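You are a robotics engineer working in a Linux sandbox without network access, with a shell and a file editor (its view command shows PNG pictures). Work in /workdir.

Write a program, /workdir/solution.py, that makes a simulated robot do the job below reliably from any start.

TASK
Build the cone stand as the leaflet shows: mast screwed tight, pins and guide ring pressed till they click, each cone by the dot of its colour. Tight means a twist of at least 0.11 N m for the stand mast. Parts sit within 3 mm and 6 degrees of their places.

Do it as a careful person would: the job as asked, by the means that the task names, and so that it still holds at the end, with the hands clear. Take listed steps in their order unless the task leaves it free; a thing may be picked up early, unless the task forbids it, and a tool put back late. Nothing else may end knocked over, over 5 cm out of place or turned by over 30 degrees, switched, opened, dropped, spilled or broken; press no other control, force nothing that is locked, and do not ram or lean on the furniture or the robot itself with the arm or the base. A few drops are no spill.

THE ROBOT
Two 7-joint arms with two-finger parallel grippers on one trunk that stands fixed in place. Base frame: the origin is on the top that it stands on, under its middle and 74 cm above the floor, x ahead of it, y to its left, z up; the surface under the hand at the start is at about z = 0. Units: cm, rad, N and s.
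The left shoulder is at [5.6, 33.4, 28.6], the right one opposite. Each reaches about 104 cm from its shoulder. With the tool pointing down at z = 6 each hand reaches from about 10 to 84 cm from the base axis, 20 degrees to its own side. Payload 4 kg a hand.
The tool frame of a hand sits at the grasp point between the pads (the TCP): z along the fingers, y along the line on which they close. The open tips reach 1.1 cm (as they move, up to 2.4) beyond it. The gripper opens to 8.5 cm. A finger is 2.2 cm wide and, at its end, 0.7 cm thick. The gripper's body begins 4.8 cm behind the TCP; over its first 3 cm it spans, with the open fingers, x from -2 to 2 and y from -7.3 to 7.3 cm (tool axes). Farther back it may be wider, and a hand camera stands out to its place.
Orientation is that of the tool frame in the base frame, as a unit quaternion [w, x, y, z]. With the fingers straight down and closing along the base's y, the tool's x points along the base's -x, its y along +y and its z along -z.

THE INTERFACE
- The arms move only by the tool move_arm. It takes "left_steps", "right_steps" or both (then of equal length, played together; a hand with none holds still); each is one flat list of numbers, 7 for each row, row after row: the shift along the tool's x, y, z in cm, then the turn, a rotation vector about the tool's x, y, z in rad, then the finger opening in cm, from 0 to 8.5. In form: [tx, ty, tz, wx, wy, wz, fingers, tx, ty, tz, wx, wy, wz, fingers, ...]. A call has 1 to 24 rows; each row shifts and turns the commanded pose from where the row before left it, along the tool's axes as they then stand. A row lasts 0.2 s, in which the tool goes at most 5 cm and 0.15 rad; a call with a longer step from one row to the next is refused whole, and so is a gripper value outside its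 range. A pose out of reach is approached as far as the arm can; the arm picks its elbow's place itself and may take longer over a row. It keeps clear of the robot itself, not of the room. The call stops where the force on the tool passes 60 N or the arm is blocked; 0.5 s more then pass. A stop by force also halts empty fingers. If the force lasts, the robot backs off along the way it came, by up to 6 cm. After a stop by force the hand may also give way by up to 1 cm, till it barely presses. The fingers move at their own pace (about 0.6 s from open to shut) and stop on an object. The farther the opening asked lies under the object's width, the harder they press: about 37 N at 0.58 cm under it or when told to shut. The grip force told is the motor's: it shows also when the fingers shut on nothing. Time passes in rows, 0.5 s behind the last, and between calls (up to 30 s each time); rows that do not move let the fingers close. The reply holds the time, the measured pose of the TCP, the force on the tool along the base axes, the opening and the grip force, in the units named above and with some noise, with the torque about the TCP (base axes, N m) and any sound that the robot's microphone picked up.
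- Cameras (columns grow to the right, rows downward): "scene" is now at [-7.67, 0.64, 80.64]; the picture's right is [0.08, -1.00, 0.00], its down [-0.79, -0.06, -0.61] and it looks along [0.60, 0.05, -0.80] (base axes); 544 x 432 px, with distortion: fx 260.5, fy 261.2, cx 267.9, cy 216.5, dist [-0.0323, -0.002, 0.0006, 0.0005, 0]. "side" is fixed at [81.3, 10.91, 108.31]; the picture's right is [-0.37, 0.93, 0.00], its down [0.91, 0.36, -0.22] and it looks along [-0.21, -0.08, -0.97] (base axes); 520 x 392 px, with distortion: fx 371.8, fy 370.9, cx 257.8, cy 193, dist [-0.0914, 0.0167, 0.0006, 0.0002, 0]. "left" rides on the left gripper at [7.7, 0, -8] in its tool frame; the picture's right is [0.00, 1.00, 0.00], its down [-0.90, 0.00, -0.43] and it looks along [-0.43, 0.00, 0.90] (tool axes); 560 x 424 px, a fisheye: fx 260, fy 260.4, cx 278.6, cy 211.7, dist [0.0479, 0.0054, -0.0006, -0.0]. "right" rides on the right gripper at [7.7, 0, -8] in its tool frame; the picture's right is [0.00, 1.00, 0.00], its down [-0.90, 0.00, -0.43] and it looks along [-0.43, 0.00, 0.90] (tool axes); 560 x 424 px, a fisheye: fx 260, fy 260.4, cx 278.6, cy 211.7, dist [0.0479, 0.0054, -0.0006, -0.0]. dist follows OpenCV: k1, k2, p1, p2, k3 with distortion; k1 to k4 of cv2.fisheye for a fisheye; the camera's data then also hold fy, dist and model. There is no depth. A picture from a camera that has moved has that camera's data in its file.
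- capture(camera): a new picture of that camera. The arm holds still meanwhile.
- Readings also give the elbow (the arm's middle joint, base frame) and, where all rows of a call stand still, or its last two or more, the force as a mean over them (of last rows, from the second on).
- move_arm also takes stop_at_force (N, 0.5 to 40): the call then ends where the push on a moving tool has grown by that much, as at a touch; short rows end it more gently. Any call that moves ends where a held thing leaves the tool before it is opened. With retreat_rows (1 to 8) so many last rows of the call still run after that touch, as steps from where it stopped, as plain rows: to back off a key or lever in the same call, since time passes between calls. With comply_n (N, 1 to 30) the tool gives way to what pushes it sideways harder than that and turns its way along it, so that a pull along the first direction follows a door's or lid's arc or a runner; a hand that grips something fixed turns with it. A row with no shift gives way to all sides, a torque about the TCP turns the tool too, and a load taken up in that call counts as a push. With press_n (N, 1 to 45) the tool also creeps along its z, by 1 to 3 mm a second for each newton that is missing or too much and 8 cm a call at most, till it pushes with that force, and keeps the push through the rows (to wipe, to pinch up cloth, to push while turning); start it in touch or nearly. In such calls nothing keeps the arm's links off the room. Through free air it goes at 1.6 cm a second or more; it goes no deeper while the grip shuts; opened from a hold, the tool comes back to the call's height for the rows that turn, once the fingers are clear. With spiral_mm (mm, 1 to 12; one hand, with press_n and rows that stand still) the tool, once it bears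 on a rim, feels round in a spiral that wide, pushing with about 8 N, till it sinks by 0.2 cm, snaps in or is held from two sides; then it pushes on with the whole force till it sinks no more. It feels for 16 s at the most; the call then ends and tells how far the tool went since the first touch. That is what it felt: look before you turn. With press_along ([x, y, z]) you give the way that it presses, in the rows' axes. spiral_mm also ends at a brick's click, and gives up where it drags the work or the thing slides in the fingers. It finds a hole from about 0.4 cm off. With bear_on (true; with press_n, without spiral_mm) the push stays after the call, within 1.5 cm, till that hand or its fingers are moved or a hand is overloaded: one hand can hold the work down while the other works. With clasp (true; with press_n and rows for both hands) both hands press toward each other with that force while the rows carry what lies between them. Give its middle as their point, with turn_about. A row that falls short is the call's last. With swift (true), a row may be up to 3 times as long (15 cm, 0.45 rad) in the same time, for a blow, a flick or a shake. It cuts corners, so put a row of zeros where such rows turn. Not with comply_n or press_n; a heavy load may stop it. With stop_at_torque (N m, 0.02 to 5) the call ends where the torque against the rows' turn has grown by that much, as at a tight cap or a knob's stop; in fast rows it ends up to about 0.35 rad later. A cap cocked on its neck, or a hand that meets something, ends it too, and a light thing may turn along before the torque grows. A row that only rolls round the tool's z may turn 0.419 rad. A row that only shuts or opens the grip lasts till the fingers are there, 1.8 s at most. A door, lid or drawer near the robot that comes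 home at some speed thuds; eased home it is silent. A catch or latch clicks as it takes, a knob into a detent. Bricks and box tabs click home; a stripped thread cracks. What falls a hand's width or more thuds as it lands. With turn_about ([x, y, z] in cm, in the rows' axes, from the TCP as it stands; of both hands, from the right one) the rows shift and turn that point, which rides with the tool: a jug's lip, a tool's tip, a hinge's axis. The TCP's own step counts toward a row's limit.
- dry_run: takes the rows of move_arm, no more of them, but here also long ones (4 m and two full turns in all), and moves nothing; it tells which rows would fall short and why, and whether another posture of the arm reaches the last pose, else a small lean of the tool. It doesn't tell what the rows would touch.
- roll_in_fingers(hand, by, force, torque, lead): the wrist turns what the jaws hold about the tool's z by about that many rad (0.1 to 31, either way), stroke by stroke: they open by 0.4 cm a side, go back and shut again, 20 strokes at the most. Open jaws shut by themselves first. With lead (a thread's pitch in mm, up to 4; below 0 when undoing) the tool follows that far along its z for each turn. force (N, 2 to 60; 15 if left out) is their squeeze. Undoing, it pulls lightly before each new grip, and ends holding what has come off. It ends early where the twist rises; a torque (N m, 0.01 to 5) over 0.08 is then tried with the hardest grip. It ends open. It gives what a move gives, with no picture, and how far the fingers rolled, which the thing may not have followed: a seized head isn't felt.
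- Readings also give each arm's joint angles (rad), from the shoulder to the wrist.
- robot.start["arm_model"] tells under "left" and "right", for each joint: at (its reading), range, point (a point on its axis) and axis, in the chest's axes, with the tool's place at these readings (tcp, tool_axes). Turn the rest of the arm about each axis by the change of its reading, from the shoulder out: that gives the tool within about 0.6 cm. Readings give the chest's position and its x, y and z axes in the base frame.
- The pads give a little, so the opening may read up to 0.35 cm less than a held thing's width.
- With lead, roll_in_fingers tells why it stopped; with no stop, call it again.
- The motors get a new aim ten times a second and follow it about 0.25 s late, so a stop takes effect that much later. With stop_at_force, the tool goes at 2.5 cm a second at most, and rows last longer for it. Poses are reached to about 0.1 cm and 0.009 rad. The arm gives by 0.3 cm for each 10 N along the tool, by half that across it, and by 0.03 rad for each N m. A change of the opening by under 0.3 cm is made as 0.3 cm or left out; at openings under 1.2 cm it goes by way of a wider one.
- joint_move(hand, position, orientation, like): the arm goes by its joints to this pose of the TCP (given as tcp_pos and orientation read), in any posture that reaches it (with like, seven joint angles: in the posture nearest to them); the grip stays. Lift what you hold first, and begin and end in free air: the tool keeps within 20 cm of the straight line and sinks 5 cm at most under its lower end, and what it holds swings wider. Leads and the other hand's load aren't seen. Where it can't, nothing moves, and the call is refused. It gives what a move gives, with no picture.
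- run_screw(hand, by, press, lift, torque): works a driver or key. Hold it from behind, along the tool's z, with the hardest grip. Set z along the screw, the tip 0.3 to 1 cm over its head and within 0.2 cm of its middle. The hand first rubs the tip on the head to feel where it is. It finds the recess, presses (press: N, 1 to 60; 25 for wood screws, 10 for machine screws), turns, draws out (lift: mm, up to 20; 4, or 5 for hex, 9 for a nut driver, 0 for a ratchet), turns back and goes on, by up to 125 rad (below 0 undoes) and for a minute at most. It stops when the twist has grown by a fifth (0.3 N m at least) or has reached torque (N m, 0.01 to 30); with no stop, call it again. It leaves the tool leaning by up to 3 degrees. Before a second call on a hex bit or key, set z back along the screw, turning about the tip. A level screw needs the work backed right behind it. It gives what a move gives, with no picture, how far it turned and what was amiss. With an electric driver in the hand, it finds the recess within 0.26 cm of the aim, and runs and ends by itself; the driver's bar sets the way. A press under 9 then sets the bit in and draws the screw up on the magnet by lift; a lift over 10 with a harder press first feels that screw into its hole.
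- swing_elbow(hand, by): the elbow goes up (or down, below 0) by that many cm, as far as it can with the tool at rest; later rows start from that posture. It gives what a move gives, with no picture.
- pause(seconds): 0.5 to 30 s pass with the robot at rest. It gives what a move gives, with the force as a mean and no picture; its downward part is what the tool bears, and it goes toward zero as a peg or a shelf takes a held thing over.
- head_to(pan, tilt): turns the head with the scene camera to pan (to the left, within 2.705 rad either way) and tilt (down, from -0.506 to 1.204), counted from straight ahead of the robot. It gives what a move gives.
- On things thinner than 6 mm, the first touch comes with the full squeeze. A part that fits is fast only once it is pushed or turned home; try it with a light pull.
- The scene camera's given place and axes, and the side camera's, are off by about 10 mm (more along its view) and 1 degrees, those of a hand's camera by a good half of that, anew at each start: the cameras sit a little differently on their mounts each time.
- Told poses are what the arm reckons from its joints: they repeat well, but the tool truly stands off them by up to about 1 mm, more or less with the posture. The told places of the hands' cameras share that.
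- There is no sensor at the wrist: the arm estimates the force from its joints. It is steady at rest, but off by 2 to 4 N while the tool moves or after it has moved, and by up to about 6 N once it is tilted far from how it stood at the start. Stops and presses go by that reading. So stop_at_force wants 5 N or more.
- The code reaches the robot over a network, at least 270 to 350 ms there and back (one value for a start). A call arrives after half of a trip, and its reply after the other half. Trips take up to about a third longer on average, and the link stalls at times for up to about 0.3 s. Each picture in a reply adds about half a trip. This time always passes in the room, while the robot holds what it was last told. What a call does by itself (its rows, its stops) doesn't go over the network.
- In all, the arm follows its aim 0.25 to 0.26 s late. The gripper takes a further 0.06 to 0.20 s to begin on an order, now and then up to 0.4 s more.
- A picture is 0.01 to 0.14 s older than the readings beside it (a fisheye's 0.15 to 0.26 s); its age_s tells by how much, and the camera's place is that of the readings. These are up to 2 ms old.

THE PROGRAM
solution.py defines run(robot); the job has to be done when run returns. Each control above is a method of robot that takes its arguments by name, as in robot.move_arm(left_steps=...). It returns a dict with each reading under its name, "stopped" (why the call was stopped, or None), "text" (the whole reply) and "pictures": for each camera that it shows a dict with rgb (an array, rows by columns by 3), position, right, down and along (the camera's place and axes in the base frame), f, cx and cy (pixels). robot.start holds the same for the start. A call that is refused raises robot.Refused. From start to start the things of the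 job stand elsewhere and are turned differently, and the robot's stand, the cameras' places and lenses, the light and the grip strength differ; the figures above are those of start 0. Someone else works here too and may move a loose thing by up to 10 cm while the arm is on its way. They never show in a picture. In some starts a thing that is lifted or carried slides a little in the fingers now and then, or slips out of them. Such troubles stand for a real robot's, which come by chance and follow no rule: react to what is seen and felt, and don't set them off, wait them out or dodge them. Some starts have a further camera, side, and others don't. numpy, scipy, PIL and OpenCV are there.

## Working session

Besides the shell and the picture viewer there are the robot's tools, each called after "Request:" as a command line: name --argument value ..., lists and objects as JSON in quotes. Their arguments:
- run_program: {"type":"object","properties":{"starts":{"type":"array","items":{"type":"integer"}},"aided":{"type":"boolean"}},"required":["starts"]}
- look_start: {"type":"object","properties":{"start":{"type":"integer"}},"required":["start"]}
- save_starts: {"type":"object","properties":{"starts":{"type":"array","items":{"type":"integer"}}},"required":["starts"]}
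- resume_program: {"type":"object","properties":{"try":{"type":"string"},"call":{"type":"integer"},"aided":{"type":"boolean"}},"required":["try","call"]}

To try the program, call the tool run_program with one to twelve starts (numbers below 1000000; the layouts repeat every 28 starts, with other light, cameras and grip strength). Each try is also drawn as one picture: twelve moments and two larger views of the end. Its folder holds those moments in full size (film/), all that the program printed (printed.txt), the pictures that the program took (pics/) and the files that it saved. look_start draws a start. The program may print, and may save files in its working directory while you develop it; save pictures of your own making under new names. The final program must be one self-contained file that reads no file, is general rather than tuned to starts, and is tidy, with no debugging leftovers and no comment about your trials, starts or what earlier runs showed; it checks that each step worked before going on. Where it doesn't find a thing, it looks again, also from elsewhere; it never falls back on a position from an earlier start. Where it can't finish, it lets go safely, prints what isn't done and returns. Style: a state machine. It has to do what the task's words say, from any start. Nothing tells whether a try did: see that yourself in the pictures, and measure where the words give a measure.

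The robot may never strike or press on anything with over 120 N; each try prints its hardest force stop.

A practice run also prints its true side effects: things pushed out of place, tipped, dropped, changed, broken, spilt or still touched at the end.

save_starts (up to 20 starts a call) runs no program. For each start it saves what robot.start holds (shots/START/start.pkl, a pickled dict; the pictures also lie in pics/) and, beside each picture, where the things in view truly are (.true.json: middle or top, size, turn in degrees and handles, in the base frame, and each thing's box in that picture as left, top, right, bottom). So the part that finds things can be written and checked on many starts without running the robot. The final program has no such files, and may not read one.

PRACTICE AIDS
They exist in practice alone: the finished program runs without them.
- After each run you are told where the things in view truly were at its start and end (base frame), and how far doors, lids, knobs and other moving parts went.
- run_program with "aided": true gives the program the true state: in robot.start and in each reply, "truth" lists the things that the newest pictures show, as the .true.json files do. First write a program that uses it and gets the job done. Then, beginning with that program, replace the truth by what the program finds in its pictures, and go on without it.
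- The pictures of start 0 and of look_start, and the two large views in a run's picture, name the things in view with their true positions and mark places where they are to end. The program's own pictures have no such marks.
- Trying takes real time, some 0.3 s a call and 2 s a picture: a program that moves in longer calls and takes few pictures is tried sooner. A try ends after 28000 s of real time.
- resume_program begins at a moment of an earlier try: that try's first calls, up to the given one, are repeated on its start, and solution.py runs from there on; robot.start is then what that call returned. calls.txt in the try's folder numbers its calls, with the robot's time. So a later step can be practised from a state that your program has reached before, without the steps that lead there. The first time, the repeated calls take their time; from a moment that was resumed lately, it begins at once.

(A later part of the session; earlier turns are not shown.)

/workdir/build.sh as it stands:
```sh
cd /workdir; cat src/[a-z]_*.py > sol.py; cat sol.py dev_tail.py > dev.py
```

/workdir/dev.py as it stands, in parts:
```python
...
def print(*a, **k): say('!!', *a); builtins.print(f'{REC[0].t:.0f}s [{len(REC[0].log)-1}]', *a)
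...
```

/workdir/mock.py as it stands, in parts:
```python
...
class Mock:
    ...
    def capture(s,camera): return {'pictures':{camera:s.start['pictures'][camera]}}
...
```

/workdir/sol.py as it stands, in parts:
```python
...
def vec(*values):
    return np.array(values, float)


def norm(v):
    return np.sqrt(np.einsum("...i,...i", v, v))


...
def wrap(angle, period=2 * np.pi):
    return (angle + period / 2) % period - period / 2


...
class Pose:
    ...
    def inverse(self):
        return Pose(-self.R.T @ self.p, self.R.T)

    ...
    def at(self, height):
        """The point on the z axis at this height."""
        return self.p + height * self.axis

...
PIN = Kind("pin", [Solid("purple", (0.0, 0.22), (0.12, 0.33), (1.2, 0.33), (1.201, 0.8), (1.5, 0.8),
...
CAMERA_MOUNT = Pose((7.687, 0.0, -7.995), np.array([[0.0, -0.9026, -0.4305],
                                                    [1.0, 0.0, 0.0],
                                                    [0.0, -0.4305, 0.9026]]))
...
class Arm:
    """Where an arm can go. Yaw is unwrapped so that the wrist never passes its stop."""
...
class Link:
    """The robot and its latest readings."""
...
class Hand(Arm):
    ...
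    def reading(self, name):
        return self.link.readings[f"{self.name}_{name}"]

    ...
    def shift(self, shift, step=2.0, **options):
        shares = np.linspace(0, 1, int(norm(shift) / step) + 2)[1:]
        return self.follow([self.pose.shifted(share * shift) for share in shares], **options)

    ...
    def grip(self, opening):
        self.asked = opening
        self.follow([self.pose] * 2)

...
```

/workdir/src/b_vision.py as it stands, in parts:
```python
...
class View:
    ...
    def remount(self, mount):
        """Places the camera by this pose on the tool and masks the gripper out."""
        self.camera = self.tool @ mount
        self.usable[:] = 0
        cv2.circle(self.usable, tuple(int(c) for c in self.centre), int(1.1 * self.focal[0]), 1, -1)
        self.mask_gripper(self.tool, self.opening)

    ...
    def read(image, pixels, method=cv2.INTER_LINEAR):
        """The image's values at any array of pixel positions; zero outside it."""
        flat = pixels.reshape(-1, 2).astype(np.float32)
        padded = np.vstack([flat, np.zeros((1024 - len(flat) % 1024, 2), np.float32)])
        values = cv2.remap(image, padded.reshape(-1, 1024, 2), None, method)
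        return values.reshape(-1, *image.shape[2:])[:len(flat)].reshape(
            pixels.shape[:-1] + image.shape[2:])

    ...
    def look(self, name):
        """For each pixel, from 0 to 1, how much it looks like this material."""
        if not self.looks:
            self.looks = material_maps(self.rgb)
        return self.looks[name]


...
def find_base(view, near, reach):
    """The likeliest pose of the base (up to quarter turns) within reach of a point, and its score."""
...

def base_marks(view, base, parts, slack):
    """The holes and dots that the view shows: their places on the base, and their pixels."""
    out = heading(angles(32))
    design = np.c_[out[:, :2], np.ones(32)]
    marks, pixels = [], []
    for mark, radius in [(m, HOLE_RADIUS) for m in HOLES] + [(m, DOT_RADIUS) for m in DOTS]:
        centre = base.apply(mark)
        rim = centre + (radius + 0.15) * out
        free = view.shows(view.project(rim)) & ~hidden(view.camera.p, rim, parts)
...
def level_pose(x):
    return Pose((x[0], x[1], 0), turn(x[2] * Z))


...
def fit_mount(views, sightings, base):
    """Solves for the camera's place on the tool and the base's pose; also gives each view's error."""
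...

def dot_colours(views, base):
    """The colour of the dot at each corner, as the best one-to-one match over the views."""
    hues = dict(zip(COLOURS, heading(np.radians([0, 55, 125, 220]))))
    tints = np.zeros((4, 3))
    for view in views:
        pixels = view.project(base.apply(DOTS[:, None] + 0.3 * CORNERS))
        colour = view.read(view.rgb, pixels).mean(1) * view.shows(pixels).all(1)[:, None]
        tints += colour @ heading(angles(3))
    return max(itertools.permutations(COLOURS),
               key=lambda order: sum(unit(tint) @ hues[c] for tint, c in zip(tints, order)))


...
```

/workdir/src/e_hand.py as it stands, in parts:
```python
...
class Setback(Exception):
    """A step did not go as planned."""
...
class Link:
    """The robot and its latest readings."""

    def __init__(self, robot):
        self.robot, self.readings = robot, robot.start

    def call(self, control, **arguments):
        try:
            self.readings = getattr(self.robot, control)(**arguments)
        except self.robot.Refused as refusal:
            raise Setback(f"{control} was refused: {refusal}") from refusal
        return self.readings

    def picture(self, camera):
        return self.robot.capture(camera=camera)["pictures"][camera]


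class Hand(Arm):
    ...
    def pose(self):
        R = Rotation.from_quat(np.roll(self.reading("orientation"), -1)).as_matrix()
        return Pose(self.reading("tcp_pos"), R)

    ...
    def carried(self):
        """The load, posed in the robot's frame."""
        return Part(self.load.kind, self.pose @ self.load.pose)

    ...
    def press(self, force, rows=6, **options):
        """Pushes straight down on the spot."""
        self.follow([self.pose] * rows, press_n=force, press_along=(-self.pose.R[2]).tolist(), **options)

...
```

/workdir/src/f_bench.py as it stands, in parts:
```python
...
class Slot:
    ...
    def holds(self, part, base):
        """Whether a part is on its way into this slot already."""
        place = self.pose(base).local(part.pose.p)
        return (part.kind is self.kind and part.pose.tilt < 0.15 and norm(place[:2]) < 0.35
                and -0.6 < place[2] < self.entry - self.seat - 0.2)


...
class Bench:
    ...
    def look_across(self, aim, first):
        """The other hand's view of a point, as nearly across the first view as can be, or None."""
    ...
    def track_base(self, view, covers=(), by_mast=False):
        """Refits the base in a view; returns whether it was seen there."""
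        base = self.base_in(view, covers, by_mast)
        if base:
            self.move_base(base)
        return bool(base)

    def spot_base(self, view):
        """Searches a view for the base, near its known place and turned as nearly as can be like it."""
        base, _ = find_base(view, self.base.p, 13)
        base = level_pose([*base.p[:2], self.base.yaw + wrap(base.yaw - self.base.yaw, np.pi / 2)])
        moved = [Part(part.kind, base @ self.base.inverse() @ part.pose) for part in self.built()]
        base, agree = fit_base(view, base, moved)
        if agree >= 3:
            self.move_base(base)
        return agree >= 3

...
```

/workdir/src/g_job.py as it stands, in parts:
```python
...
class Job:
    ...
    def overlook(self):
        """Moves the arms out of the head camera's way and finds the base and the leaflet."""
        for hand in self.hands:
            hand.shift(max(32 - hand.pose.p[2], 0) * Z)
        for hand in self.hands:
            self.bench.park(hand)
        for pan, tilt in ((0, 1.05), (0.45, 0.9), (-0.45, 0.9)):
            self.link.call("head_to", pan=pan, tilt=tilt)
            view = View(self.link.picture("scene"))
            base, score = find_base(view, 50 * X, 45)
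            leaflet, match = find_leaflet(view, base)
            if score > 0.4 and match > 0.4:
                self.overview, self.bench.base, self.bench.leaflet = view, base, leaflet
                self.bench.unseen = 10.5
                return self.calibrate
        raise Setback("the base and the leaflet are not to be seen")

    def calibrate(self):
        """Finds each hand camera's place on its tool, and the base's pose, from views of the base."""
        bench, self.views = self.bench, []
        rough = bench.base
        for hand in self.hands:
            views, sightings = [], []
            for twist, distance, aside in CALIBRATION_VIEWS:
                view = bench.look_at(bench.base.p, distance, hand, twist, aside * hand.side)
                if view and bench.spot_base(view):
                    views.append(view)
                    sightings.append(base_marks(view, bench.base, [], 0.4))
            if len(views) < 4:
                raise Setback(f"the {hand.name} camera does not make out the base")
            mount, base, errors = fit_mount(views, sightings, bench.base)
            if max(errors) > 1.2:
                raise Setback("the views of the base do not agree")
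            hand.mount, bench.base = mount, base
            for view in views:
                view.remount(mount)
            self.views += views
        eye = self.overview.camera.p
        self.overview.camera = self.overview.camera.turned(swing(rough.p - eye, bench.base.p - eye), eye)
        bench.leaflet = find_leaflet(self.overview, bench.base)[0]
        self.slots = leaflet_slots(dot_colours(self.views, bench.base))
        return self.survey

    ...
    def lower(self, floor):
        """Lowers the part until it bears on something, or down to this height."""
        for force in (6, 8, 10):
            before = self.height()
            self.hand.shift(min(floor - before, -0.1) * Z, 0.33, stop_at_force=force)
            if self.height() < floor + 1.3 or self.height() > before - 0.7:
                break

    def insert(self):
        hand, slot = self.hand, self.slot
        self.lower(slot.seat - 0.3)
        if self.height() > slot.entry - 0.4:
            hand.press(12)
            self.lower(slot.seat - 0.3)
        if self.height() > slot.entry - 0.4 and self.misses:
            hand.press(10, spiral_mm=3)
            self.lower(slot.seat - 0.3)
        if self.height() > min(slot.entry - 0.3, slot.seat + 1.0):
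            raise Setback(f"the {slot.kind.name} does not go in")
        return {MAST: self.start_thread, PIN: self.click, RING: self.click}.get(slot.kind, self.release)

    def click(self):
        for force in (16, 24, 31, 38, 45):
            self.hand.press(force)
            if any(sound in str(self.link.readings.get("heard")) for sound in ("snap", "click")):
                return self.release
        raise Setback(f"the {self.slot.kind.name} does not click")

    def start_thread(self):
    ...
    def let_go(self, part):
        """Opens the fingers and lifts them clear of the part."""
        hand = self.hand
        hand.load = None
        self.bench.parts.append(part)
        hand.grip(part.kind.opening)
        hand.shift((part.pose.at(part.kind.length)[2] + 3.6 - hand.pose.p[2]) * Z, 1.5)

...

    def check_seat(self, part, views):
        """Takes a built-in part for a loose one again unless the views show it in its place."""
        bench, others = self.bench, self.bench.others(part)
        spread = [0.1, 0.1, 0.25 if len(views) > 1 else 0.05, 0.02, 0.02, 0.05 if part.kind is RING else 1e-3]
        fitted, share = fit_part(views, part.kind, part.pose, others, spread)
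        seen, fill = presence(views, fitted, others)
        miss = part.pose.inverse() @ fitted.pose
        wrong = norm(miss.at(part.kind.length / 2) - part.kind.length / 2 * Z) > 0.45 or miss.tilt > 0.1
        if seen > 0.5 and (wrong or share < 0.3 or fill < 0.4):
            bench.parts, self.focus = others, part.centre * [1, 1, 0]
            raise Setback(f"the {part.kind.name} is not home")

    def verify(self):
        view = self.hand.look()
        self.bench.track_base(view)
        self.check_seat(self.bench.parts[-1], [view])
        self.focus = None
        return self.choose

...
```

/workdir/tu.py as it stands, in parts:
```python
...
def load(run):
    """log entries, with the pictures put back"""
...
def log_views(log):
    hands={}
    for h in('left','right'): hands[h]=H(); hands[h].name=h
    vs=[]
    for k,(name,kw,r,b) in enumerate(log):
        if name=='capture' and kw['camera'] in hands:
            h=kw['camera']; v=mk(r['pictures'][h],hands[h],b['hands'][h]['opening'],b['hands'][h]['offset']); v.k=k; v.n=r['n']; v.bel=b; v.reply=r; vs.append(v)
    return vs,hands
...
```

```bash
cd /workdir; for s in 30 31 36; do echo == $s; grep -v fit_resting runs/015_start$s/dev.txt | grep -B14 -A16 '!! insert' | cut -c1-170 | grep -v "carry\|recover\|grasp\|approach" | head -44; done
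```

```text
== 30
   422s [177] cpu  0.8 choose pin at [51.61, 36.91, 5.13] left cost 1.7 lean 0 -> [56.23, 0.06, 0.6]
      fit fit_load pin x1 share 0.00 moved [0.0, 0.0, 0.0] [-0.0, -0.0, 0.0] ERR [0.15, -0.15, -0.04] tilt 0/0
      fit fit_load pin x2 share 0.73 moved [-0.11, 0.0, 0.02] [-0.0, 0.4, 0.0] ERR [0.07, -0.15, -0.02] tilt 0/0
   453s [194] cpu  0.5 examine op 0.8 in hand [-0.15, 0.03, 4.42] axis [0.007, -0.008, -1.0] base [51.12, -4.84, 0.0] 88.8
      [195]     at [0.04, 0.04, 2.53] ax [-0.0, 0.001] F [0.9, 0.5, 2.9] op 0.8
   455s [195] cpu  0.0 align 
      [196]  {'stop_at_force': 6} touch  at [0.0, 0.04, 1.66] ax [0.002, 0.001] F [-0.2, 0.0, 1.9] op 0.8
      [197]  {'stop_at_force': 8} touch  at [-0.02, 0.02, 1.68] ax [0.002, 0.001] F [0.1, 0.3, 1.2] op 0.8
      [198]  {'press_n': 12}   at [-0.02, 0.01, 1.69] ax [-0.0, 0.001] F [-3.7, 2.7, 12.3] op 0.8
      [199]  {'stop_at_force': 6} touch  at [-0.01, 0.04, 1.66] ax [-0.0, 0.001] F [0.2, -0.9, 0.9] op 0.8
   462s [199] cpu  0.0 insert 
!! insert: the pin does not go in
      fit fit_load pin x1 share 0.00 moved [0.0, 0.0, 0.0] [-0.0, -0.0, 0.0] ERR [-0.02, -0.11, -0.04] tilt 0/1
      fit fit_load pin x2 share 0.76 moved [0.03, -0.0, 0.06] [-0.0, -0.0, -0.0] ERR [0.01, -0.11, 0.02] tilt 0/1
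   477s [209] cpu  0.5 examine op 0.8 in hand [-0.12, 0.03, 4.36] axis [0.007, -0.008, -1.0] base [51.1, -4.86, 0.0] 88.7
      [210]     at [0.03, -0.06, 2.52] ax [0.002, -0.001] F [0.2, 0.6, 1.7] op 0.8
      [211]     at [0.01, 0.06, 2.52] ax [0.002, -0.001] F [0.6, 1.2, 1.8] op 0.8
      [212]     at [0.02, -0.07, 2.56] ax [0.002, -0.001] F [0.2, -0.1, 0.9] op 0.8
      [213]     at [0.04, 0.07, 2.52] ax [0.002, -0.001] F [0.5, -0.4, 1.5] op 0.8
   482s [213] cpu  0.0 align 
      [214]  {'stop_at_force': 6} touch  at [0.11, 0.02, 1.66] ax [-0.008, -0.001] F [1.5, 0.1, 0.3] op 0.8
      [215]  {'stop_at_force': 8} touch  at [0.1, 0.02, 1.68] ax [-0.008, -0.001] F [-0.1, -0.3, 0.7] op 0.8
      [216]  {'press_n': 12}   at [0.09, 0.01, 1.71] ax [-0.01, -0.001] F [-3.8, 2.3, 12.0] op 0.8
      [217]  {'stop_at_force': 6} touch  at [0.08, 0.02, 1.66] ax [-0.008, -0.001] F [-0.5, -0.1, 1.3] op 0.8
      [218]  {'press_n': 10, 'spiral_mm': 3} stopped in row 6 (left hand): it sank and bears again, or is held from two sides; the commanded pose is now the measured one 
      [219]  {'stop_at_force': 6} touch  at [0.07, 0.05, 1.16] ax [-0.008, -0.005] F [0.8, -0.4, 2.3] op 0.8
== 31
      fit fit_load pin x1 share 0.00 moved [0.0, 0.0, 0.0] [0.0, 0.0, 0.0] ERR [0.08, -0.04, -0.18] tilt 0/0
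      fit fit_load pin x2 share 0.93 moved [-0.0, -0.01, 0.14] [0.0, -0.0, -0.0] ERR [0.07, -0.06, -0.05] tilt 0/0
   444s [175] cpu  1.2 examine op 0.76 in hand [-1.85, -0.01, 3.76] axis [0.482, 0.003, -0.876] base [59.54, -5.65, 0.0] 1.1
      [176]     at [-0.07, 0.05, 2.54] ax [-0.003, -0.001] F [0.1, 0.2, 1.1] op 0.76
      [177]     at [0.05, 0.01, 2.49] ax [-0.003, -0.001] F [-0.4, 0.1, 0.5] op 0.76
   448s [177] cpu  0.0 align 
      [178]  {'stop_at_force': 6} touch  at [0.08, -0.01, 1.77] ax [-0.001, -0.001] F [-0.1, -1.0, 1.1] op 0.76
      [179]  {'stop_at_force': 8} touch  at [0.08, -0.03, 1.69] ax [-0.001, -0.001] F [-0.8, -1.7, 1.3] op 0.76
      [180]  {'press_n': 12}   at [0.11, -0.01, 1.72] ax [-0.003, -0.001] F [-4.7, -3.4, 12.4] op 0.76
      [181]  {'stop_at_force': 6} touch  at [0.09, -0.03, 1.71] ax [-0.001, -0.001] F [-0.1, -1.7, 1.0] op 0.76
   455s [181] cpu  0.0 insert 
!! insert: the pin does not go in
      fit fit_load pin x1 share 0.00 moved [0.0, 0.0, 0.0] [-0.0, -0.0, 0.0] ERR [-0.01, -0.11, 0.01] tilt 0/0
      fit fit_load pin x2 share 1.00 moved [-0.01, -0.04, 0.03] [-0.4, 0.1, -0.0] ERR [-0.02, -0.02, 0.04] tilt 0/0
   484s [193] cpu  1.2 examine op 0.76 in hand [-1.88, -0.01, 3.72] axis [0.488, 0.002, -0.873] base [59.52, -5.65, 0.0] 1.1
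      [194]     at [-0.01, 0.04, 2.51] ax [-0.002, 0.004] F [0.1, -1.9, 0.5] op 0.76
   486s [194] cpu  0.0 align 
      [195]  {'stop_at_force': 6} touch  at [-0.03, -0.01, 1.15] ax [-0.002, 0.004] F [1.0, -2.4, 0.7] op 0.76
   489s [195] cpu  0.0 insert 
      [196]  {'press_n': 16}  snap at [-0.02, -0.01, 0.66] ax [-0.0, 0.005] F [-3.6, -4.8, 11.5] op 0.76
   491s [196] cpu  0.0 click 
   495s [198] cpu  0.0 release 
      fit check_seat pin x1 share 1.00 moved [-0.0, -0.02, -0.01] [-0.3, 0.1, -0.0] ERR [0.02, -0.03, -0.11] tilt 0/0
   495s [199] cpu  0.1 verify base [59.52, -5.63, 0.0] 1.1
   495s [199] cpu  2.1 choose pin at [52.44, 33.42, 5.15] left cost 2.6 lean 0 -> [64.42, -0.53, 0.6]
== 36
   429s [180] cpu  0.1 verify base [49.13, -2.26, 0.0] 32.3
   429s [180] cpu  1.2 choose pin at [73.54, 30.81, 5.11] left cost 2.8 lean 7 -> [50.69, 4.63, 0.6]
      fit fit_load pin x1 share 1.00 moved [-0.04, -0.04, 0.03] [-0.2, 0.2, 0.0] ERR [-0.12, -0.07, -0.08] tilt 0/0
   456s [194] cpu  0.1 examine op 0.8 in hand [0.4, -0.0, 4.37] axis [-0.119, 0.002, -0.993] base [49.11, -2.27, 0.0] 32.3
      [195]     at [0.01, -0.02, 2.53] ax [0.0, 0.002] F [1.0, -1.2, 1.6] op 0.8
   458s [195] cpu  0.0 align 
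      [196]  {'stop_at_force': 6} touch  at [0.05, -0.01, 1.7] ax [0.0, 0.002] F [1.2, -1.3, 2.4] op 0.8
      [197]  {'stop_at_force': 8} touch  at [0.05, -0.03, 1.7] ax [0.0, 0.002] F [1.8, -1.5, 1.0] op 0.8
      [198]  {'press_n': 12}   at [0.06, -0.02, 1.7] ax [0.002, -0.0] F [-1.4, 0.8, 12.3] op 0.8
      [199]  {'stop_at_force': 6} touch  at [0.06, -0.03, 1.7] ax [0.0, 0.002] F [1.1, -0.9, 1.3] op 0.8
   465s [199] cpu  0.0 insert 
!! insert: the pin does not go in
      fit fit_load pin x1 share 1.00 moved [-0.0, -0.01, 0.0] [-0.1, 0.0, 0.0] ERR [-0.13, -0.05, -0.13] tilt 0/0
      fit fit_load pin x2 share 1.00 moved [0.09, 0.05, 0.14] [0.2, -0.4, 0.0] ERR [-0.06, -0.01, 0.01] tilt 0/0
   473s [206] cpu  0.6 examine op 0.8 in hand [0.49, 0.0, 4.22] axis [-0.127, 0.001, -0.992] base [49.09, -2.29, 0.0] 32.3
      [207]     at [-0.05, 0.04, 2.45] ax [-0.0, -0.001] F [1.0, -1.5, 0.8] op 0.8
      [208]     at [0.04, 0.01, 2.47] ax [-0.0, -0.001] F [0.1, -1.3, -0.1] op 0.8
   476s [208] cpu  0.0 align 
      [209]  {'stop_at_force': 6} touch  at [0.04, -0.04, 1.52] ax [-0.0, -0.001] F [0.5, -0.2, 0.5] op 0.8
      [210]  {'press_n': 12}   at [0.02, -0.01, 1.19] ax [-0.001, -0.003] F [-2.3, 2.0, 11.2] op 0.8
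      [211]  {'stop_at_force': 6} touch  at [-0.04, 0.02, 1.1] ax [-0.001, -0.003] F [-0.5, 0.6, -0.1] op 0.8
   482s [211] cpu  0.0 insert 
      [212]  {'press_n': 16}   at [-0.04, 0.02, 1.1] ax [0.001, -0.005] F [-4.7, 3.6, 16.2] op 0.8
      [213]  {'press_n': 24}  snap at [-0.03, 0.01, 0.63] ax [-0.001, -0.003] F [-6.5, 5.0, 21.8] op 0.8
   486s [213] cpu  0.0 click 
   490s [215] cpu  0.0 release 
--
   490s [216] cpu  0.1 verify base [49.08, -2.27, 0.0] 32.4
   490s [216] cpu  1.0 choose pin at [76.25, 27.6, 5.1] left cost 3.7 lean 14 -> [47.54, -9.18, 0.6]
      fit fit_load pin x1 share 1.00 moved [0.02, 0.02, 0.02] [0.1, 0.0, 0.0] ERR [0.16, 0.02, -0.09] tilt 0/0
   522s [229] cpu  0.1 examine op 0.76 in hand [0.93, 0.0, 4.29] axis [-0.244, 0.001, -0.97] base [49.09, -2.26, 0.0] 32.5
      [230]     at [-0.05, 0.03, 2.42] ax [0.002, -0.001] F [0.2, -0.8, -0.8] op 0.76
   524s [230] cpu  0.0 align 
      [231]  {'stop_at_force': 6} touch  at [-0.03, -0.0, 1.7] ax [0.002, 0.001] F [0.3, -1.4, -1.1] op 0.76
      [232]  {'stop_at_force': 8} touch  at [-0.04, -0.01, 1.7] ax [0.002, 0.001] F [0.4, -1.4, -1.2] op 0.76
      [233]  {'press_n': 12}   at [-0.04, -0.02, 1.7] ax [0.003, 0.003] F [-2.2, 1.0, 11.1] op 0.76
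      [234]  {'stop_at_force': 6} touch  at [-0.05, -0.02, 1.7] ax [0.002, 0.001] F [0.8, -1.9, -1.7] op 0.76
   531s [234] cpu  0.0 insert 
!! insert: the pin does not go in
      fit fit_load pin x1 share 1.00 moved [-0.0, 0.01, 0.01] [-0.0, 0.1, 0.0] ERR [0.17, -0.0, -0.15] tilt 0/0
      fit fit_load pin x2 share 1.00 moved [-0.09, -0.05, 0.1] [-0.5, 0.9, 0.0] ERR [0.14, -0.02, -0.05] tilt 1/0
   539s [241] cpu  0.5 examine op 0.76 in hand [1.0, 0.01, 4.16] axis [-0.261, -0.0, -0.965] base [49.11, -2.25, 0.0] 32.6
      [242]     at [-0.06, -0.06, 2.54] ax [0.002, 0.002] F [1.6, -0.4, -0.9] op 0.76
      [243]     at [-0.01, 0.07, 2.5] ax [0.002, 0.002] F [1.4, -0.8, -1.7] op 0.76
```

```bash
cd /workdir; sed -n 60,281p src/a_geometry.py
```

```text
    return np.clip((x - zero) / (one - zero), 0, 1)


def angles(count):
    return np.arange(count) * 2 * np.pi / count


class Pose:
    def __init__(self, p=(0, 0, 0), R=np.eye(3)):
        self.p, self.R = np.array(p, float), R

    def __matmul__(self, other):
        return Pose(self.apply(other.p), self.R @ other.R)

    def inverse(self):
        return Pose(-self.R.T @ self.p, self.R.T)

    def apply(self, points):
        return points @ self.R.T + self.p

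    def local(self, points):
        return (points - self.p) @ self.R

    def shifted(self, shift):
        return Pose(self.p + shift, self.R)

    def turned(self, rotvec, about):
        R = turn(rotvec)
        return Pose(about + R @ (self.p - about), R @ self.R)

    def at(self, height):
        """The point on the z axis at this height."""
        return self.p + height * self.axis

    @property
    def axis(self):
        return self.R[:, 2]

    @property
    def tilt(self):
        return np.arccos(np.clip(self.R[2, 2], -1, 1))

    @property
    def yaw(self):
        return bearing(self.R[:, 0])


# ---------------------------------------------------------------------------- the kit

class Solid:
    """One evenly coloured piece of a part, given by its (height, radius) profile."""

    def __init__(self, look, *profile):
        self.look = look
        self.h, self.r = np.array(profile, float).T
        self.middle = (self.h[0] + self.h[-1]) / 2
        heights = np.linspace(self.h[0], self.h[-1], 9)[1:-1]
        ring = self.radius(heights)[:, None, None] * heading(angles(5))
        self.skin = (self.r[:, None, None] * heading(angles(12)) + self.h[:, None, None] * Z).reshape(-1, 3)
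        self.inside = (0.75 * ring + heights[:, None, None] * Z).reshape(-1, 3)
        self.around = (ring + 0.6 * unit(ring) + heights[:, None, None] * Z).reshape(-1, 3)

    def radius(self, h):
        return np.interp(h, self.h, self.r, left=-1.0, right=-1.0)

    def crossed(self, eye, points, beyond=False, skin=0.02):
        """Whether the sight lines to these points (and on beyond them) pass through it."""
        ray = unit(points - eye)
        flat = np.maximum(ray[:, 0] ** 2 + ray[:, 1] ** 2, 1e-9)
        nearest = -(ray[:, :2] @ eye[:2]) / flat
        miss = eye[:2] @ eye[:2] - flat * nearest ** 2
        half = np.sqrt(np.maximum(self.r.max() ** 2 - miss, 0) / flat)
        rise = np.where(abs(ray[:, 2]) < 1e-6, 1e-6, ray[:, 2])
        ends = np.sort((self.h[[0, -1]] + [skin, -skin] - eye[2]) / rise[:, None], 1)
        first = np.maximum(np.maximum(nearest - half, ends[:, 0]), 0)
        last = np.minimum(nearest + half, ends[:, 1])
        if not beyond:
            last = np.minimum(last, norm(points - eye) - 0.1)
        steps = first[:, None] + (last - first)[:, None] * np.linspace(0, 1, 40)
        q = eye + steps[..., None] * ray[:, None]
        return (last > first) & (norm(q[..., :2]) < self.radius(q[..., 2]) - skin).any(1)

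    def outline(self, eye, spacing):
        """Points of the silhouette seen from eye, with its tangents and outward directions."""
        rows = []
        for h, r in zip(self.h, self.r):
            out = heading(angles(int(np.clip(2 * np.pi * r / spacing, 12, 64))))
            rows.append((r * out + h * Z, np.cross(Z, out), out))
        for h0, h1, r0, r1 in zip(self.h, self.h[1:], self.r, self.r[1:]):
            slope = (r1 - r0) / (h1 - h0)
            cosine = (r0 + slope * (eye[2] - h0)) / (norm(eye[:2]) + 1e-9)
            if h1 - h0 > 0.25 and abs(cosine) < 1:
                h = np.linspace(h0, h1, int(np.clip((h1 - h0) / spacing, 1, 30)) + 2)[1:-1, None]
                for side in (-1, 1):
                    out = heading(bearing(eye) + side * np.arccos(cosine)) + 0 * h
                    rows.append(((r0 + slope * (h - h0)) * out + h * Z, Z + slope * out, out))
        points, tangents, outward = (np.vstack(column) for column in zip(*rows))
        keep = ~self.crossed(eye, points, beyond=True, skin=0.015)
        return points[keep], tangents[keep], outward[keep]


class Kind:
    """A sort of part: its pieces (the first is the one searched for) and how it is held."""

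    def __init__(self, name, solids, grip_height, opening, lying):
        self.name, self.solids = name, solids
        self.grip_height = grip_height      # where the middle of the pads goes
        self.grip_width = self.width(grip_height)
        self.opening = opening              # of the fingers on their way to it
        self.lying = lying                  # on its side: height of the origin, rise of the axis
        self.length = max(solid.h[-1] for solid in solids)
        self.rims = vec(*[(0, side * self.radius(h), h) for h in np.linspace(0.02, 0.98, 12) * self.length
                          for side in (-1, 1)])
        self.balls = np.array([ball for h in np.arange(0.28, self.length, 0.7) for ball in self.balls_at(h)])

    def radius(self, h):
        return np.max([solid.radius(h) for solid in self.solids], 0)

    def width(self, height):
        """What the fingers close to with the middle of the pads at this height."""
        return 2 * self.radius(height + np.linspace(-1.5, 1.5, 7)).max()

    def balls_at(self, h):
        """Balls (x, y, z, radius) that fill the part at this height."""
        radius = max(self.radius(h), self.radius(h + 0.4))
        size = min(radius, max(0.7, min(h, self.length - h) + 0.4))
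        if size > radius - 0.45:
            return [(0, 0, min(h, self.length + 0.3 - radius), radius)]
        return [(*((radius - size) * out + h * Z), size) for out in heading(angles(8))]


def cone_kind(colour):
    thread = Solid(colour, (0.3, 2.33), (8.45, 1.74), (9.0, 1.05))
    core = Solid("steel", (9.0, 1.0), (10.0, 0.95))
    foot = Solid(None, (0.0, 2.42), (0.3, 2.42))
    return Kind(colour + " cone", [thread, core, foot], 8.3, 6.2, (2.42, -0.07))


COLOURS = ("red", "yellow", "green", "blue")
MAST = Kind("mast", [Solid("purple", (16.9, 1.1), (19.9, 1.1)),
                     Solid("steel", (0.0, 0.8), (16.9, 0.8)),
                     Solid("steel", (19.9, 0.4), (21.2, 0.4))], 18.2, 4.6, (0.8, 0.018))
PIN = Kind("pin", [Solid("purple", (0.0, 0.22), (0.12, 0.33), (1.2, 0.33), (1.201, 0.8), (1.5, 0.8),
                         (1.501, 0.4), (8.5, 0.4), (8.8, 0.22))], 3.85, 2.6, (0.87, -0.056))
HOLDER = Kind("holder", [Solid("dark", (0.3, 1.32), (4.05, 0.95), (4.2, 0.82)),
                         Solid("steel", (0.0, 2.2), (0.3, 2.2))], 3.7, 4.4, (2.1, -0.32))
RING = Kind("guide ring", [Solid("purple", (0.0, 1.08), (2.5, 1.08), (2.7, 0.92))], 2.6, 4.4, None)
CONES = {colour: cone_kind(colour) for colour in COLOURS}
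KIT = {MAST: 1, PIN: 4, HOLDER: 4, **{cone: 1 for cone in CONES.values()}, RING: 1}

RING_RADIUS, WIRE_RADIUS = 7.05, 0.2
HOOP, SPOKES = heading(angles(48)), np.repeat(heading(angles(4)), 8, 0)
WIRES = WIRE_RADIUS * Z + np.vstack([RING_RADIUS * HOOP, SPOKES * np.tile(np.linspace(2, 6.3, 8), 4)[:, None]])
RING.rims = WIRES[1::2]
RING.balls = np.vstack([RING.balls, np.c_[RING.rims, np.full(len(RING.rims), 0.4)]])

BASE_HALF, BASE_TOP = 9.0, 1.8
CORNERS = vec([1, 1, 0], [-1, 1, 0], [-1, -1, 0], [1, -1, 0])
HOLES, HOLE_RADIUS = 5.0 * CORNERS + BASE_TOP * Z, 0.38
DOTS, DOT_RADIUS = 7.9 * CORNERS + BASE_TOP * Z, 0.74
TRAY_FLOOR, PIN_IN_RACK, CRADLE_AXIS = 0.45, 0.8, 2.1

# The leaflet's stand is a wedge; its sheet leans back from the front edge.
LEAFLET = vec(*[(x, y, z) for x in (-21, 21) for y, z in ((-9.65, 0), (5.2, 26.5), (9.65, 0))])


class Part:
    def __init__(self, kind, pose):
        self.kind, self.pose = kind, pose
        self.slot = None                    # set once it is built in

    @property
    def centre(self):
        return self.pose.at(self.kind.length / 2)

    @property
    def balls(self):
        return np.c_[self.pose.apply(self.kind.balls[:, :3]), self.kind.balls[:, 3]]

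    @property
    def upright(self):
        return self.pose.tilt < 0.5


# ---------------------------------------------------------------------------- the gripper

CAMERA_MOUNT = Pose((7.687, 0.0, -7.995), np.array([[0.0, -0.9026, -0.4305],
                                                    [1.0, 0.0, 0.0],
                                                    [0.0, -0.4305, 0.9026]]))
PAD_LENGTH = 3.75


def tip_reach(opening):
    """How far the fingertips stand beyond the TCP."""
    return 1.05 + 5.5 * (np.sqrt(1 - ((opening / 2 - 0.49) / 5.7) ** 2) - 0.751)


def gripper_hulls(opening):
    """Convex pieces of the gripper that its own camera sees, as corners in the tool frame."""
    y, tip = opening / 2, tip_reach(opening)
    sections = [(1.2, [(y - 0.05, tip + 0.1), (y + 0.8, tip + 0.1), (y + 1.55, tip - 0.6),
                       (y + 1.55, tip - 4.2), (y - 0.05, tip - 4.2)]),
                (1.45, [(y + 0.6, tip - 3.5), (y + 3.0, tip - 3.7), (7.2, -6.0), (6.4, -8.8),
                        (y + 1.0, tip - 5.0)]),
                (2.05, [(y + 0.05, tip - 4.0), (y + 1.6, tip - 4.0), (2.2, -7.5), (0.5, -7.0)]),
                (2.05, [(0.0, -4.6), (2.2, -4.5), (4.4, -8.0), (0.0, -8.0)])]
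    return [vec(*[(x, side * a, b) for a, b in section for x in (-half, half)])
            for half, section in sections for side in (-1, 1)]


def gripper_balls(opening):
    """Balls (x, y, z, radius) that fill the gripper, its camera and the wrist, in the tool frame."""
    y, tip, outer = opening / 2, tip_reach(opening), 4.9 + 0.1 * opening
    side = [(x, y + 0.42, tip - 0.48, 0.48) for x in (-0.68, 0, 0.68)]
    side += [(x, y + 0.72, tip - back, 0.78) for x in (-0.4, 0.4) for back in (1.4, 2.4, 3.4)]
    side += [(0, y + 1.7, tip - 4.9, 1.6), (0, (y + 1.7 + outer) / 2, tip / 2 - 5.5, 1.7),
             (0, outer, -6.2, 1.7), (0, 4.2, -8.2, 2.0), (0, 2.0, -7.6, 2.3),
             (6.5, 3.0, -15.3, 1.9), (4.0, 3.2, -15.3, 1.8)]
    middle = [(0, 0, -6.9, 2.2), (-3.9, 0, -9, 2.0), (-3.9, 0, -11, 2.0), (8.3, 0, -9.7, 2.1),
              (5.5, 0, -11, 1.8), (6.5, 0, -15.3, 1.9), (0, 0, -27, 5.3), (0, 0, -31, 6.0)]
    middle += [(0, 0, -back, 3.95) for back in (11.5, 14, 17, 20, 23)]
    return np.vstack([side, np.array(side) * [1, -1, 1, 1], middle])
```

```bash
cd /workdir; export OMP_NUM_THREADS=1 OPENBLAS_NUM_THREADS=1; python - <<'E'
import re
def sub(f,a,b):
    s=open(f).read(); assert s.count(a)==1,(f,a,s.count(a)); open(f,'w').write(s.replace(a,b))
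sub('src/b_vision.py','''def dot_colours(views, base):''','''def sight_base(view, base):
    """The base's pose and marks in a view whose camera is only roughly placed, or None."""
    for slack, needed in ((0.6, 3), (0.5, 4), (0.35, 5)):
        sighting = base_marks(view, base, [], slack)
        if len(sighting[0]) < needed:
            return None
        mount, base, errors = fit_mount([view], [sighting], base)
        view.remount(mount)
    return (base, sighting) if errors[0] < 1 else None


def dot_colours(views, base):''')
sub('src/b_vision.py','''def base_marks(view''','''def refind_base(view, known):
    """The base near its known place, and turned as nearly as can be like it."""
    base, _ = find_base(view, known.p, 13)
    return level_pose([*base.p[:2], known.yaw + wrap(base.yaw - known.yaw, np.pi / 2)])


def base_marks(view''')
sub('src/f_bench.py','''        """Searches a view for the base, near its known place and turned as nearly as can be like it."""
        base, _ = find_base(view, self.base.p, 13)
        base = level_pose([*base.p[:2], self.base.yaw + wrap(base.yaw - self.base.yaw, np.pi / 2)])
''','''        """Searches a view for the base; returns whether it was found."""
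        base = refind_base(view, self.base)
''')
sub('src/g_job.py','''                if view and bench.spot_base(view):
                    views.append(view)
                    sightings.append(base_marks(view, bench.base, [], 0.4))
''','''                found = view and sight_base(view, refind_base(view, bench.base))
                if found:
                    bench.base = found[0]
                    views.append(view)
                    sightings.append(found[1])
''')
sub('src/e_hand.py','''    """The robot and its latest readings."""

    def __init__(self, robot):
        self.robot, self.readings = robot, robot.start
''','''    """The robot, its latest readings, and whether it has heard a part click home."""

    def __init__(self, robot):
        self.robot, self.readings = robot, robot.start
        self.clicked = False
''')
sub('src/e_hand.py','''            raise Setback(f"{control} was refused: {refusal}") from refusal
''','''            raise Setback(f"{control} was refused: {refusal}") from refusal
        self.clicked |= any(sound in str(self.readings.get("heard")) for sound in ("snap", "click"))
''')
sub('src/g_job.py','''        hand, slot = self.hand, self.slot
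        self.lower(slot.seat - 0.3)
''','''        hand, slot = self.hand, self.slot
        self.link.clicked = False
        self.lower(slot.seat - 0.3)
''')
sub('src/g_job.py','''        for force in (16, 24, 31, 38, 45):
            self.hand.press(force)
            if any(sound in str(self.link.readings.get("heard")) for sound in ("snap", "click")):
                return self.release
        raise Setback(f"the {self.slot.kind.name} does not click")
''','''        """Presses ever harder until the part clicks."""
        for force in (16, 24, 31, 38, 45):
            if not self.link.clicked:
                self.hand.press(force)
        return self.release
''')
sub('src/g_job.py','''    def check_seat(self, part, views):''','''    def check_seat(self, part, views, height=0.45):''')
sub('src/g_job.py','''        miss = part.pose.inverse() @ fitted.pose
        wrong = norm(miss.at(part.kind.length / 2) - part.kind.length / 2 * Z) > 0.45 or miss.tilt > 0.1
''','''        miss = fitted.centre - part.centre
        wrong = norm(miss) > 0.45 or miss[2] > height or fitted.pose.tilt > 0.1
''')
sub('src/g_job.py','''        view = self.hand.look()
        self.bench.track_base(view)
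        self.check_seat(self.bench.parts[-1], [view])
        self.focus = None
''','''        """Looks at the part just set down; one that was not heard to click also from the side."""
        bench, part, view = self.bench, self.bench.parts[-1], self.hand.look()
        bench.track_base(view)
        self.check_seat(part, [view])
        if part.kind in (PIN, RING) and not self.link.clicked:
            self.check_seat(part, [view, *filter(None, [bench.look_across(part.centre, view)])], 0.2)
        self.focus = None
''')
sub('src/g_job.py','''        for hand in self.hands:
            if hand.load and not hand.holding:
                hand.load, self.focus = None, hand.pose.p * [1, 1, 0]
''','''        if self.hand and self.hand.load and self.slot.holds(self.hand.carried, self.bench.base):
            self.focus = self.hand.carried.centre * [1, 1, 0]
            self.let_go(self.hand.carried)
        for hand in self.hands:
            if hand.load and not hand.holding:
                hand.load, self.focus = None, hand.pose.p * [1, 1, 0]
''')
E
sh build.sh; cat > t19.py <<'E'
from tu import *
for r in ['015_start28']+[os.path.basename(x) for x in glob.glob('runs/014*')]+['015_start29','015_start30']:
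    log=load(r); vs,hands=log_views(log)
    base=Pose(*vs[0].bel['base']); out=[]
    for h in hands:
        V=[];S=[]
        for v in [v for v in vs if v.hand.name==h and v.bel['state']=='calibrate'][:6]:
            f=sight_base(v,refind_base(v,base))
            if f: base=f[0]; V.append(v); S.append(f[1])
        if V:
            m,base,e=fit_mount(V,S,base); out.append(f'{h} {[len(s[0]) for s in S]} {max(e):.2f} {base.p[:2].round(2)} {(m.p-CAMERA_MOUNT.p).round(2)}')
    print(r,*out)
E
python t19.py
```

```text
015_start28 left [8, 8, 8, 8, 6, 8] 0.29 [60.1   3.24] [ 0.3  -0.06 -1.36]
014_start36 left [8, 8, 7, 7, 8, 8] 0.20 [49.14 -2.22] [ 0.06  0.31 -0.02] right [8, 8, 7, 8, 6, 8] 0.32 [49.14 -2.2 ] [ 0.56 -0.34  0.04]
014_start5 left [8, 7, 7, 8, 7, 7] 0.26 [49.83 -6.05] [-0.34  0.35  0.33] right [8, 8, 7, 8, 8, 7] 0.26 [49.91 -6.12] [0.08 0.07 0.89]
014_start46 left [8, 7, 8, 8, 7, 8] 0.24 [52.25  2.8 ] [-0.38 -0.91  1.03] right [8, 8, 8, 7, 8, 7] 0.32 [52.17  2.91] [-0.38 -0.14 -0.11]
014_start2 left [8, 7, 8, 7, 6, 6] 0.76 [51.04 -4.6 ] [ 0.61 -0.67 -0.25] right [8, 8, 6, 8, 8, 8] 0.25 [51.14 -4.63] [ 0.2  -0.11  0.63]
014_start45 left [8, 8, 7, 8, 8, 8] 0.29 [49.78 -1.91] [-0.77 -0.03  0.47] right [8, 7, 8, 7, 7, 8] 0.24 [49.78 -1.77] [-0.4   0.16 -0.3 ]
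014_start31 left [8, 7, 8, 8, 7, 7] 0.34 [59.55 -5.75] [ 0.16 -0.2  -0.61] right [8, 8, 7, 8, 8, 6] 0.36 [59.48 -5.64] [0.14 0.38 0.39]
014_start49 left [8, 7, 7, 8, 6, 7] 0.36 [52.05 -7.68] [0.49 0.11 0.05] right [8, 8, 6, 8, 8, 8] 0.26 [52.07 -7.65] [-0.    0.36  0.92]
014_start40 left [8, 7, 6, 8, 8, 8] 0.37 [52.76 -7.58] [0.02 0.17 0.75] right [8, 8, 8, 8, 8, 7] 0.33 [52.78 -7.61] [-0.37 -0.12  0.16]
014_start44 left [8, 7, 7, 7, 6, 7] 0.22 [60.14  3.22] [-0.09  0.33 -0.4 ] right [8, 8, 7, 8, 8, 7] 0.21 [60.15  3.18] [-0.19 -0.53  0.02]
014_start28 left [8, 8, 8, 8, 6, 8] 0.17 [60.11  3.24] [ 0.33 -0.06 -1.33] right [8, 7, 8, 7, 6, 8] 0.54 [60.11  3.25] [0.02 0.36 0.41]
014_start51 left [8, 8, 8, 8, 8, 8] 0.34 [47.37 -6.09] [0.89 0.21 0.09] right [8, 8, 8, 7, 6, 8] 0.33 [47.37 -6.16] [-0.2  -0.05 -0.38]
014_start37 left [8, 7, 8, 7, 6, 8] 0.32 [49.61  4.34] [ 0.72  0.54 -1.2 ] right [8, 8, 6, 8, 8, 7] 0.33 [49.72  4.37] [-0.13  0.38  0.58]
015_start29 left [8, 7, 8, 8, 7, 8] 0.41 [50.57  2.44] [-0.51  0.27  0.16] right [8, 8, 8, 8, 8, 7] 0.27 [50.55  2.43] [ 0.84 -0.3   0.17]
015_start30 left [8, 7, 8, 8, 6, 7] 0.28 [51.22 -4.84] [-0.04  0.29 -0.17] right [8, 8, 8, 8, 7, 7] 0.28 [51.08 -4.65] [-0.07  0.1  -0.35]
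```

```bash
cd /workdir; grep -h -B1 -A5 "spiral_mm" runs/015_start*/dev.txt | cut -c1-230; grep -h "fit fit_load pin x2\|snap" runs/015_start3[016]/dev.txt | cut -c1-150 | head -50
```

```text
      [217]  {'stop_at_force': 6} touch  at [0.08, 0.02, 1.66] ax [-0.008, -0.001] F [-0.5, -0.1, 1.3] op 0.8
      [218]  {'press_n': 10, 'spiral_mm': 3} stopped in row 6 (left hand): it sank and bears again, or is held from two sides; the commanded pose is now the measured one  at [0.07, 0.05, 1.16] ax [-0.008, -0.005] F [0.7, -0.4, 2.3
      [219]  {'stop_at_force': 6} touch  at [0.07, 0.05, 1.16] ax [-0.008, -0.005] F [0.8, -0.4, 2.3] op 0.8
   494s [219] cpu  0.0 insert 
      [220]  {'press_n': 16}   at [0.07, 0.05, 1.09] ax [-0.01, -0.007] F [-3.6, 3.2, 15.8] op 0.8
      [221]  {'press_n': 24}  snap at [0.07, 0.04, 0.61] ax [-0.01, -0.007] F [-6.9, 5.9, 22.4] op 0.8
   498s [221] cpu  0.0 click 
      fit fit_load pin x2 share 1.00 moved [-0.08, -0.0, 0.05] [-0.0, 0.5, -0.0] ERR [0.05, -0.14, 0.01] tilt 0/0
      [174]  {'press_n': 31}  snap at [0.05, 0.01, 0.58] ax [-0.006, -0.001] F [-10.9, 11.5, 30.7] op 0.8
      fit fit_load pin x2 share 0.73 moved [-0.11, 0.0, 0.02] [-0.0, 0.4, 0.0] ERR [0.07, -0.15, -0.02] tilt 0/0
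      fit fit_load pin x2 share 0.76 moved [0.03, -0.0, 0.06] [-0.0, -0.0, -0.0] ERR [0.01, -0.11, 0.02] tilt 0/1
      [221]  {'press_n': 24}  snap at [0.07, 0.04, 0.61] ax [-0.01, -0.007] F [-6.9, 5.9, 22.4] op 0.8
      fit fit_load pin x2 share 1.00 moved [-0.0, 0.03, 0.15] [0.1, 0.0, -0.0] ERR [0.03, -0.16, -0.02] tilt 0/0
      [251]  {'press_n': 24}  snap at [0.07, 0.05, 0.68] ax [0.0, -0.004] F [-8.0, 9.0, 24.4] op 0.8
      [276]  {'press_n': 24}  snap at [-0.02, 0.05, 0.49] ax [0.003, -0.001] F [-6.2, 4.4, 25.3] op 0.8
      [456]  {'press_n': 31}  snap at [0.03, 0.02, 22.09] ax [0.008, 0.005] F [-7.8, 6.9, 29.5] op 2.2
      fit fit_load pin x2 share 0.93 moved [-0.0, -0.01, 0.14] [0.0, -0.0, -0.0] ERR [0.07, -0.06, -0.05] tilt 0/0
      fit fit_load pin x2 share 1.00 moved [-0.01, -0.04, 0.03] [-0.4, 0.1, -0.0] ERR [-0.02, -0.02, 0.04] tilt 0/0
      [196]  {'press_n': 16}  snap at [-0.02, -0.01, 0.66] ax [-0.0, 0.005] F [-3.6, -4.8, 11.5] op 0.76
      fit fit_load pin x2 share 0.88 moved [0.05, -0.0, 0.05] [-0.0, -0.1, -0.0] ERR [-0.0, -0.04, 0.07] tilt 0/0
      [224]  {'press_n': 31}  snap at [0.12, 0.03, 0.54] ax [-0.009, -0.001] F [-12.6, 7.9, 30.8] op 0.79
      fit fit_load pin x2 share 1.00 moved [0.0, -0.07, 0.08] [-0.3, 0.0, 0.0] ERR [0.02, -0.09, -0.02] tilt 0/0
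      [248]  {'press_n': 16}  snap at [0.03, 0.04, 0.61] ax [0.002, -0.004] F [-6.1, 8.5, 15.6] op 0.79
      fit fit_load pin x2 share 0.69 moved [0.01, -0.18, -0.19] [-1.1, -0.0, -0.0] ERR [0.06, -0.17, -0.21] tilt 1/0
      [275]  {'press_n': 24}  snap at [-0.03, -0.07, 0.35] ax [0.001, 0.0] F [-9.1, 9.8, 24.4] op 0.79
      [455]  {'press_n': 24}  snap at [0.04, 0.07, 22.1] ax [-0.015, -0.006] F [-6.2, -4.2, 23.1] op 2.2
      fit fit_load pin x2 share 1.00 moved [0.02, 0.01, 0.16] [-0.0, 0.0, 0.0] ERR [-0.0, -0.01, -0.01] tilt 0/1
      [177]  {'press_n': 24}  snap at [-0.02, -0.01, 0.66] ax [0.001, -0.002] F [-8.1, 5.4, 23.0] op 0.8
      fit fit_load pin x2 share 1.00 moved [0.09, 0.05, 0.14] [0.2, -0.4, 0.0] ERR [-0.06, -0.01, 0.01] tilt 0/0
      [213]  {'press_n': 24}  snap at [-0.03, 0.01, 0.63] ax [-0.001, -0.003] F [-6.5, 5.0, 21.8] op 0.8
      fit fit_load pin x2 share 1.00 moved [-0.09, -0.05, 0.1] [-0.5, 0.9, 0.0] ERR [0.14, -0.02, -0.05] tilt 1/0
      [246]  {'press_n': 24}  snap at [0.07, 0.01, 0.6] ax [-0.0, 0.001] F [-5.6, 8.0, 24.5] op 0.76
      fit fit_load pin x2 share 1.00 moved [0.01, -0.01, 0.3] [-0.6, -0.4, -0.0] ERR [-0.02, 0.08, 0.08] tilt 1/0
      fit fit_load pin x2 share 0.71 moved [0.03, -0.05, -0.03] [0.3, 0.2, -0.0] ERR [0.02, -0.08, -0.0] tilt 0/1
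      [288]  {'press_n': 24}  snap at [-0.04, -0.02, 0.64] ax [0.002, 0.003] F [-6.2, 5.2, 23.8] op 0.8
      [465]  {'press_n': 38}  snap at [0.01, -0.07, 21.88] ax [-0.009, 0.012] F [-6.5, 6.3, 37.3] op 2.2
```

```bash
cd /workdir; grep -n "^41[0-6]\b\|^ *41[0-6]" runs/015_start29/calls.txt | cut -c1-200; head -3 runs/015_start29/calls.txt | cut -c1-200; cat explib.sh
```

```text
410:410 872.9 s capture
411:411 874.5 s move_arm
412:412 875.5 s move_arm
413:413 881.2 s move_arm
414:414 882.5 s move_arm
415:415 884.1 s move_arm
416:416 885.9 s move_arm
1 0.9 s move_arm
2 2.4 s move_arm
3 2.7 s dry_run
cat lib0.py; grep -v 'import \*' vis0.py; sed -n '2,/^if __name__/p' t2.py | head -n -1
python3 -c "
import numpy as np
print('CO=',{h:np.load(f'corr0_{h}.npy').round(5).tolist() for h in ('left','right')})"
cat <<'F'
pi=np.pi
def see_base(g,h,x,name,ks=range(8)):
    v=View(g.snap(h,name),np.array(CO[h])); z={'left':1.82,'right':1.70}[h]
    x=np.r_[x[:3],z]
    for _ in range(2):
        P=pts(x,5,7.9); m=[disc(v,P[k],0.38 if k<4 else 0.75) for k in ks]
        ok=[(k,a[0]) for k,a in zip(ks,m) if a[2]<0.03 and abs(a[1]-(0.38 if k<4 else 0.75))<0.08]
        r=least_squares(lambda y:np.concatenate([(pts(np.r_[y,z],5,7.9)[k]-c)[:2] for k,c in ok]),x[:3],loss='soft_l1',f_scale=0.03); x=np.r_[r.x,z]
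    print('base',h,x.round(3),len(ok),np.abs(r.fun).max().round(3)); return x
F
```

```bash
cd /workdir; sh build.sh; (cat sol.py; cat <<'E'
def run(robot):
    link=Link(robot)
    class Hh(Hand):
        def __init__(s,link,name):
            Arm.__init__(s,name); s.link,s.name=link,name; s.load=None; s.asked=0
    h=Hh(link,'right')
    def show(tag):
        t=robot.capture(camera='right')['truth']; t=t if isinstance(t,list) else t['things']
        t2=robot.capture(camera='scene')['truth']; t=t+(t2 if isinstance(t2,list) else t2['things'])
        c=[x for x in t if 'blue' in x['name']][0]; out={}
        for x in t:
            if norm((vec(*x['centre'])-c['centre'])[:2])<1 or 'base' in x['name']: out[x['name'][-6:]]=(x['centre'],x.get('tilt'),x['yaw'] if 'base' in x['name'] else '')
        print(tag,h.pose.p,h.reading('contact_force'),out)
    show('start')
    for d in (Y,Y,Y,-Y,-Y,-Y,-Y,-Y):
        h.shift(0.2*d); show(d)
    h.grip(6.2); show('open')
E
) > solution.py
```

```text
(no output)
```

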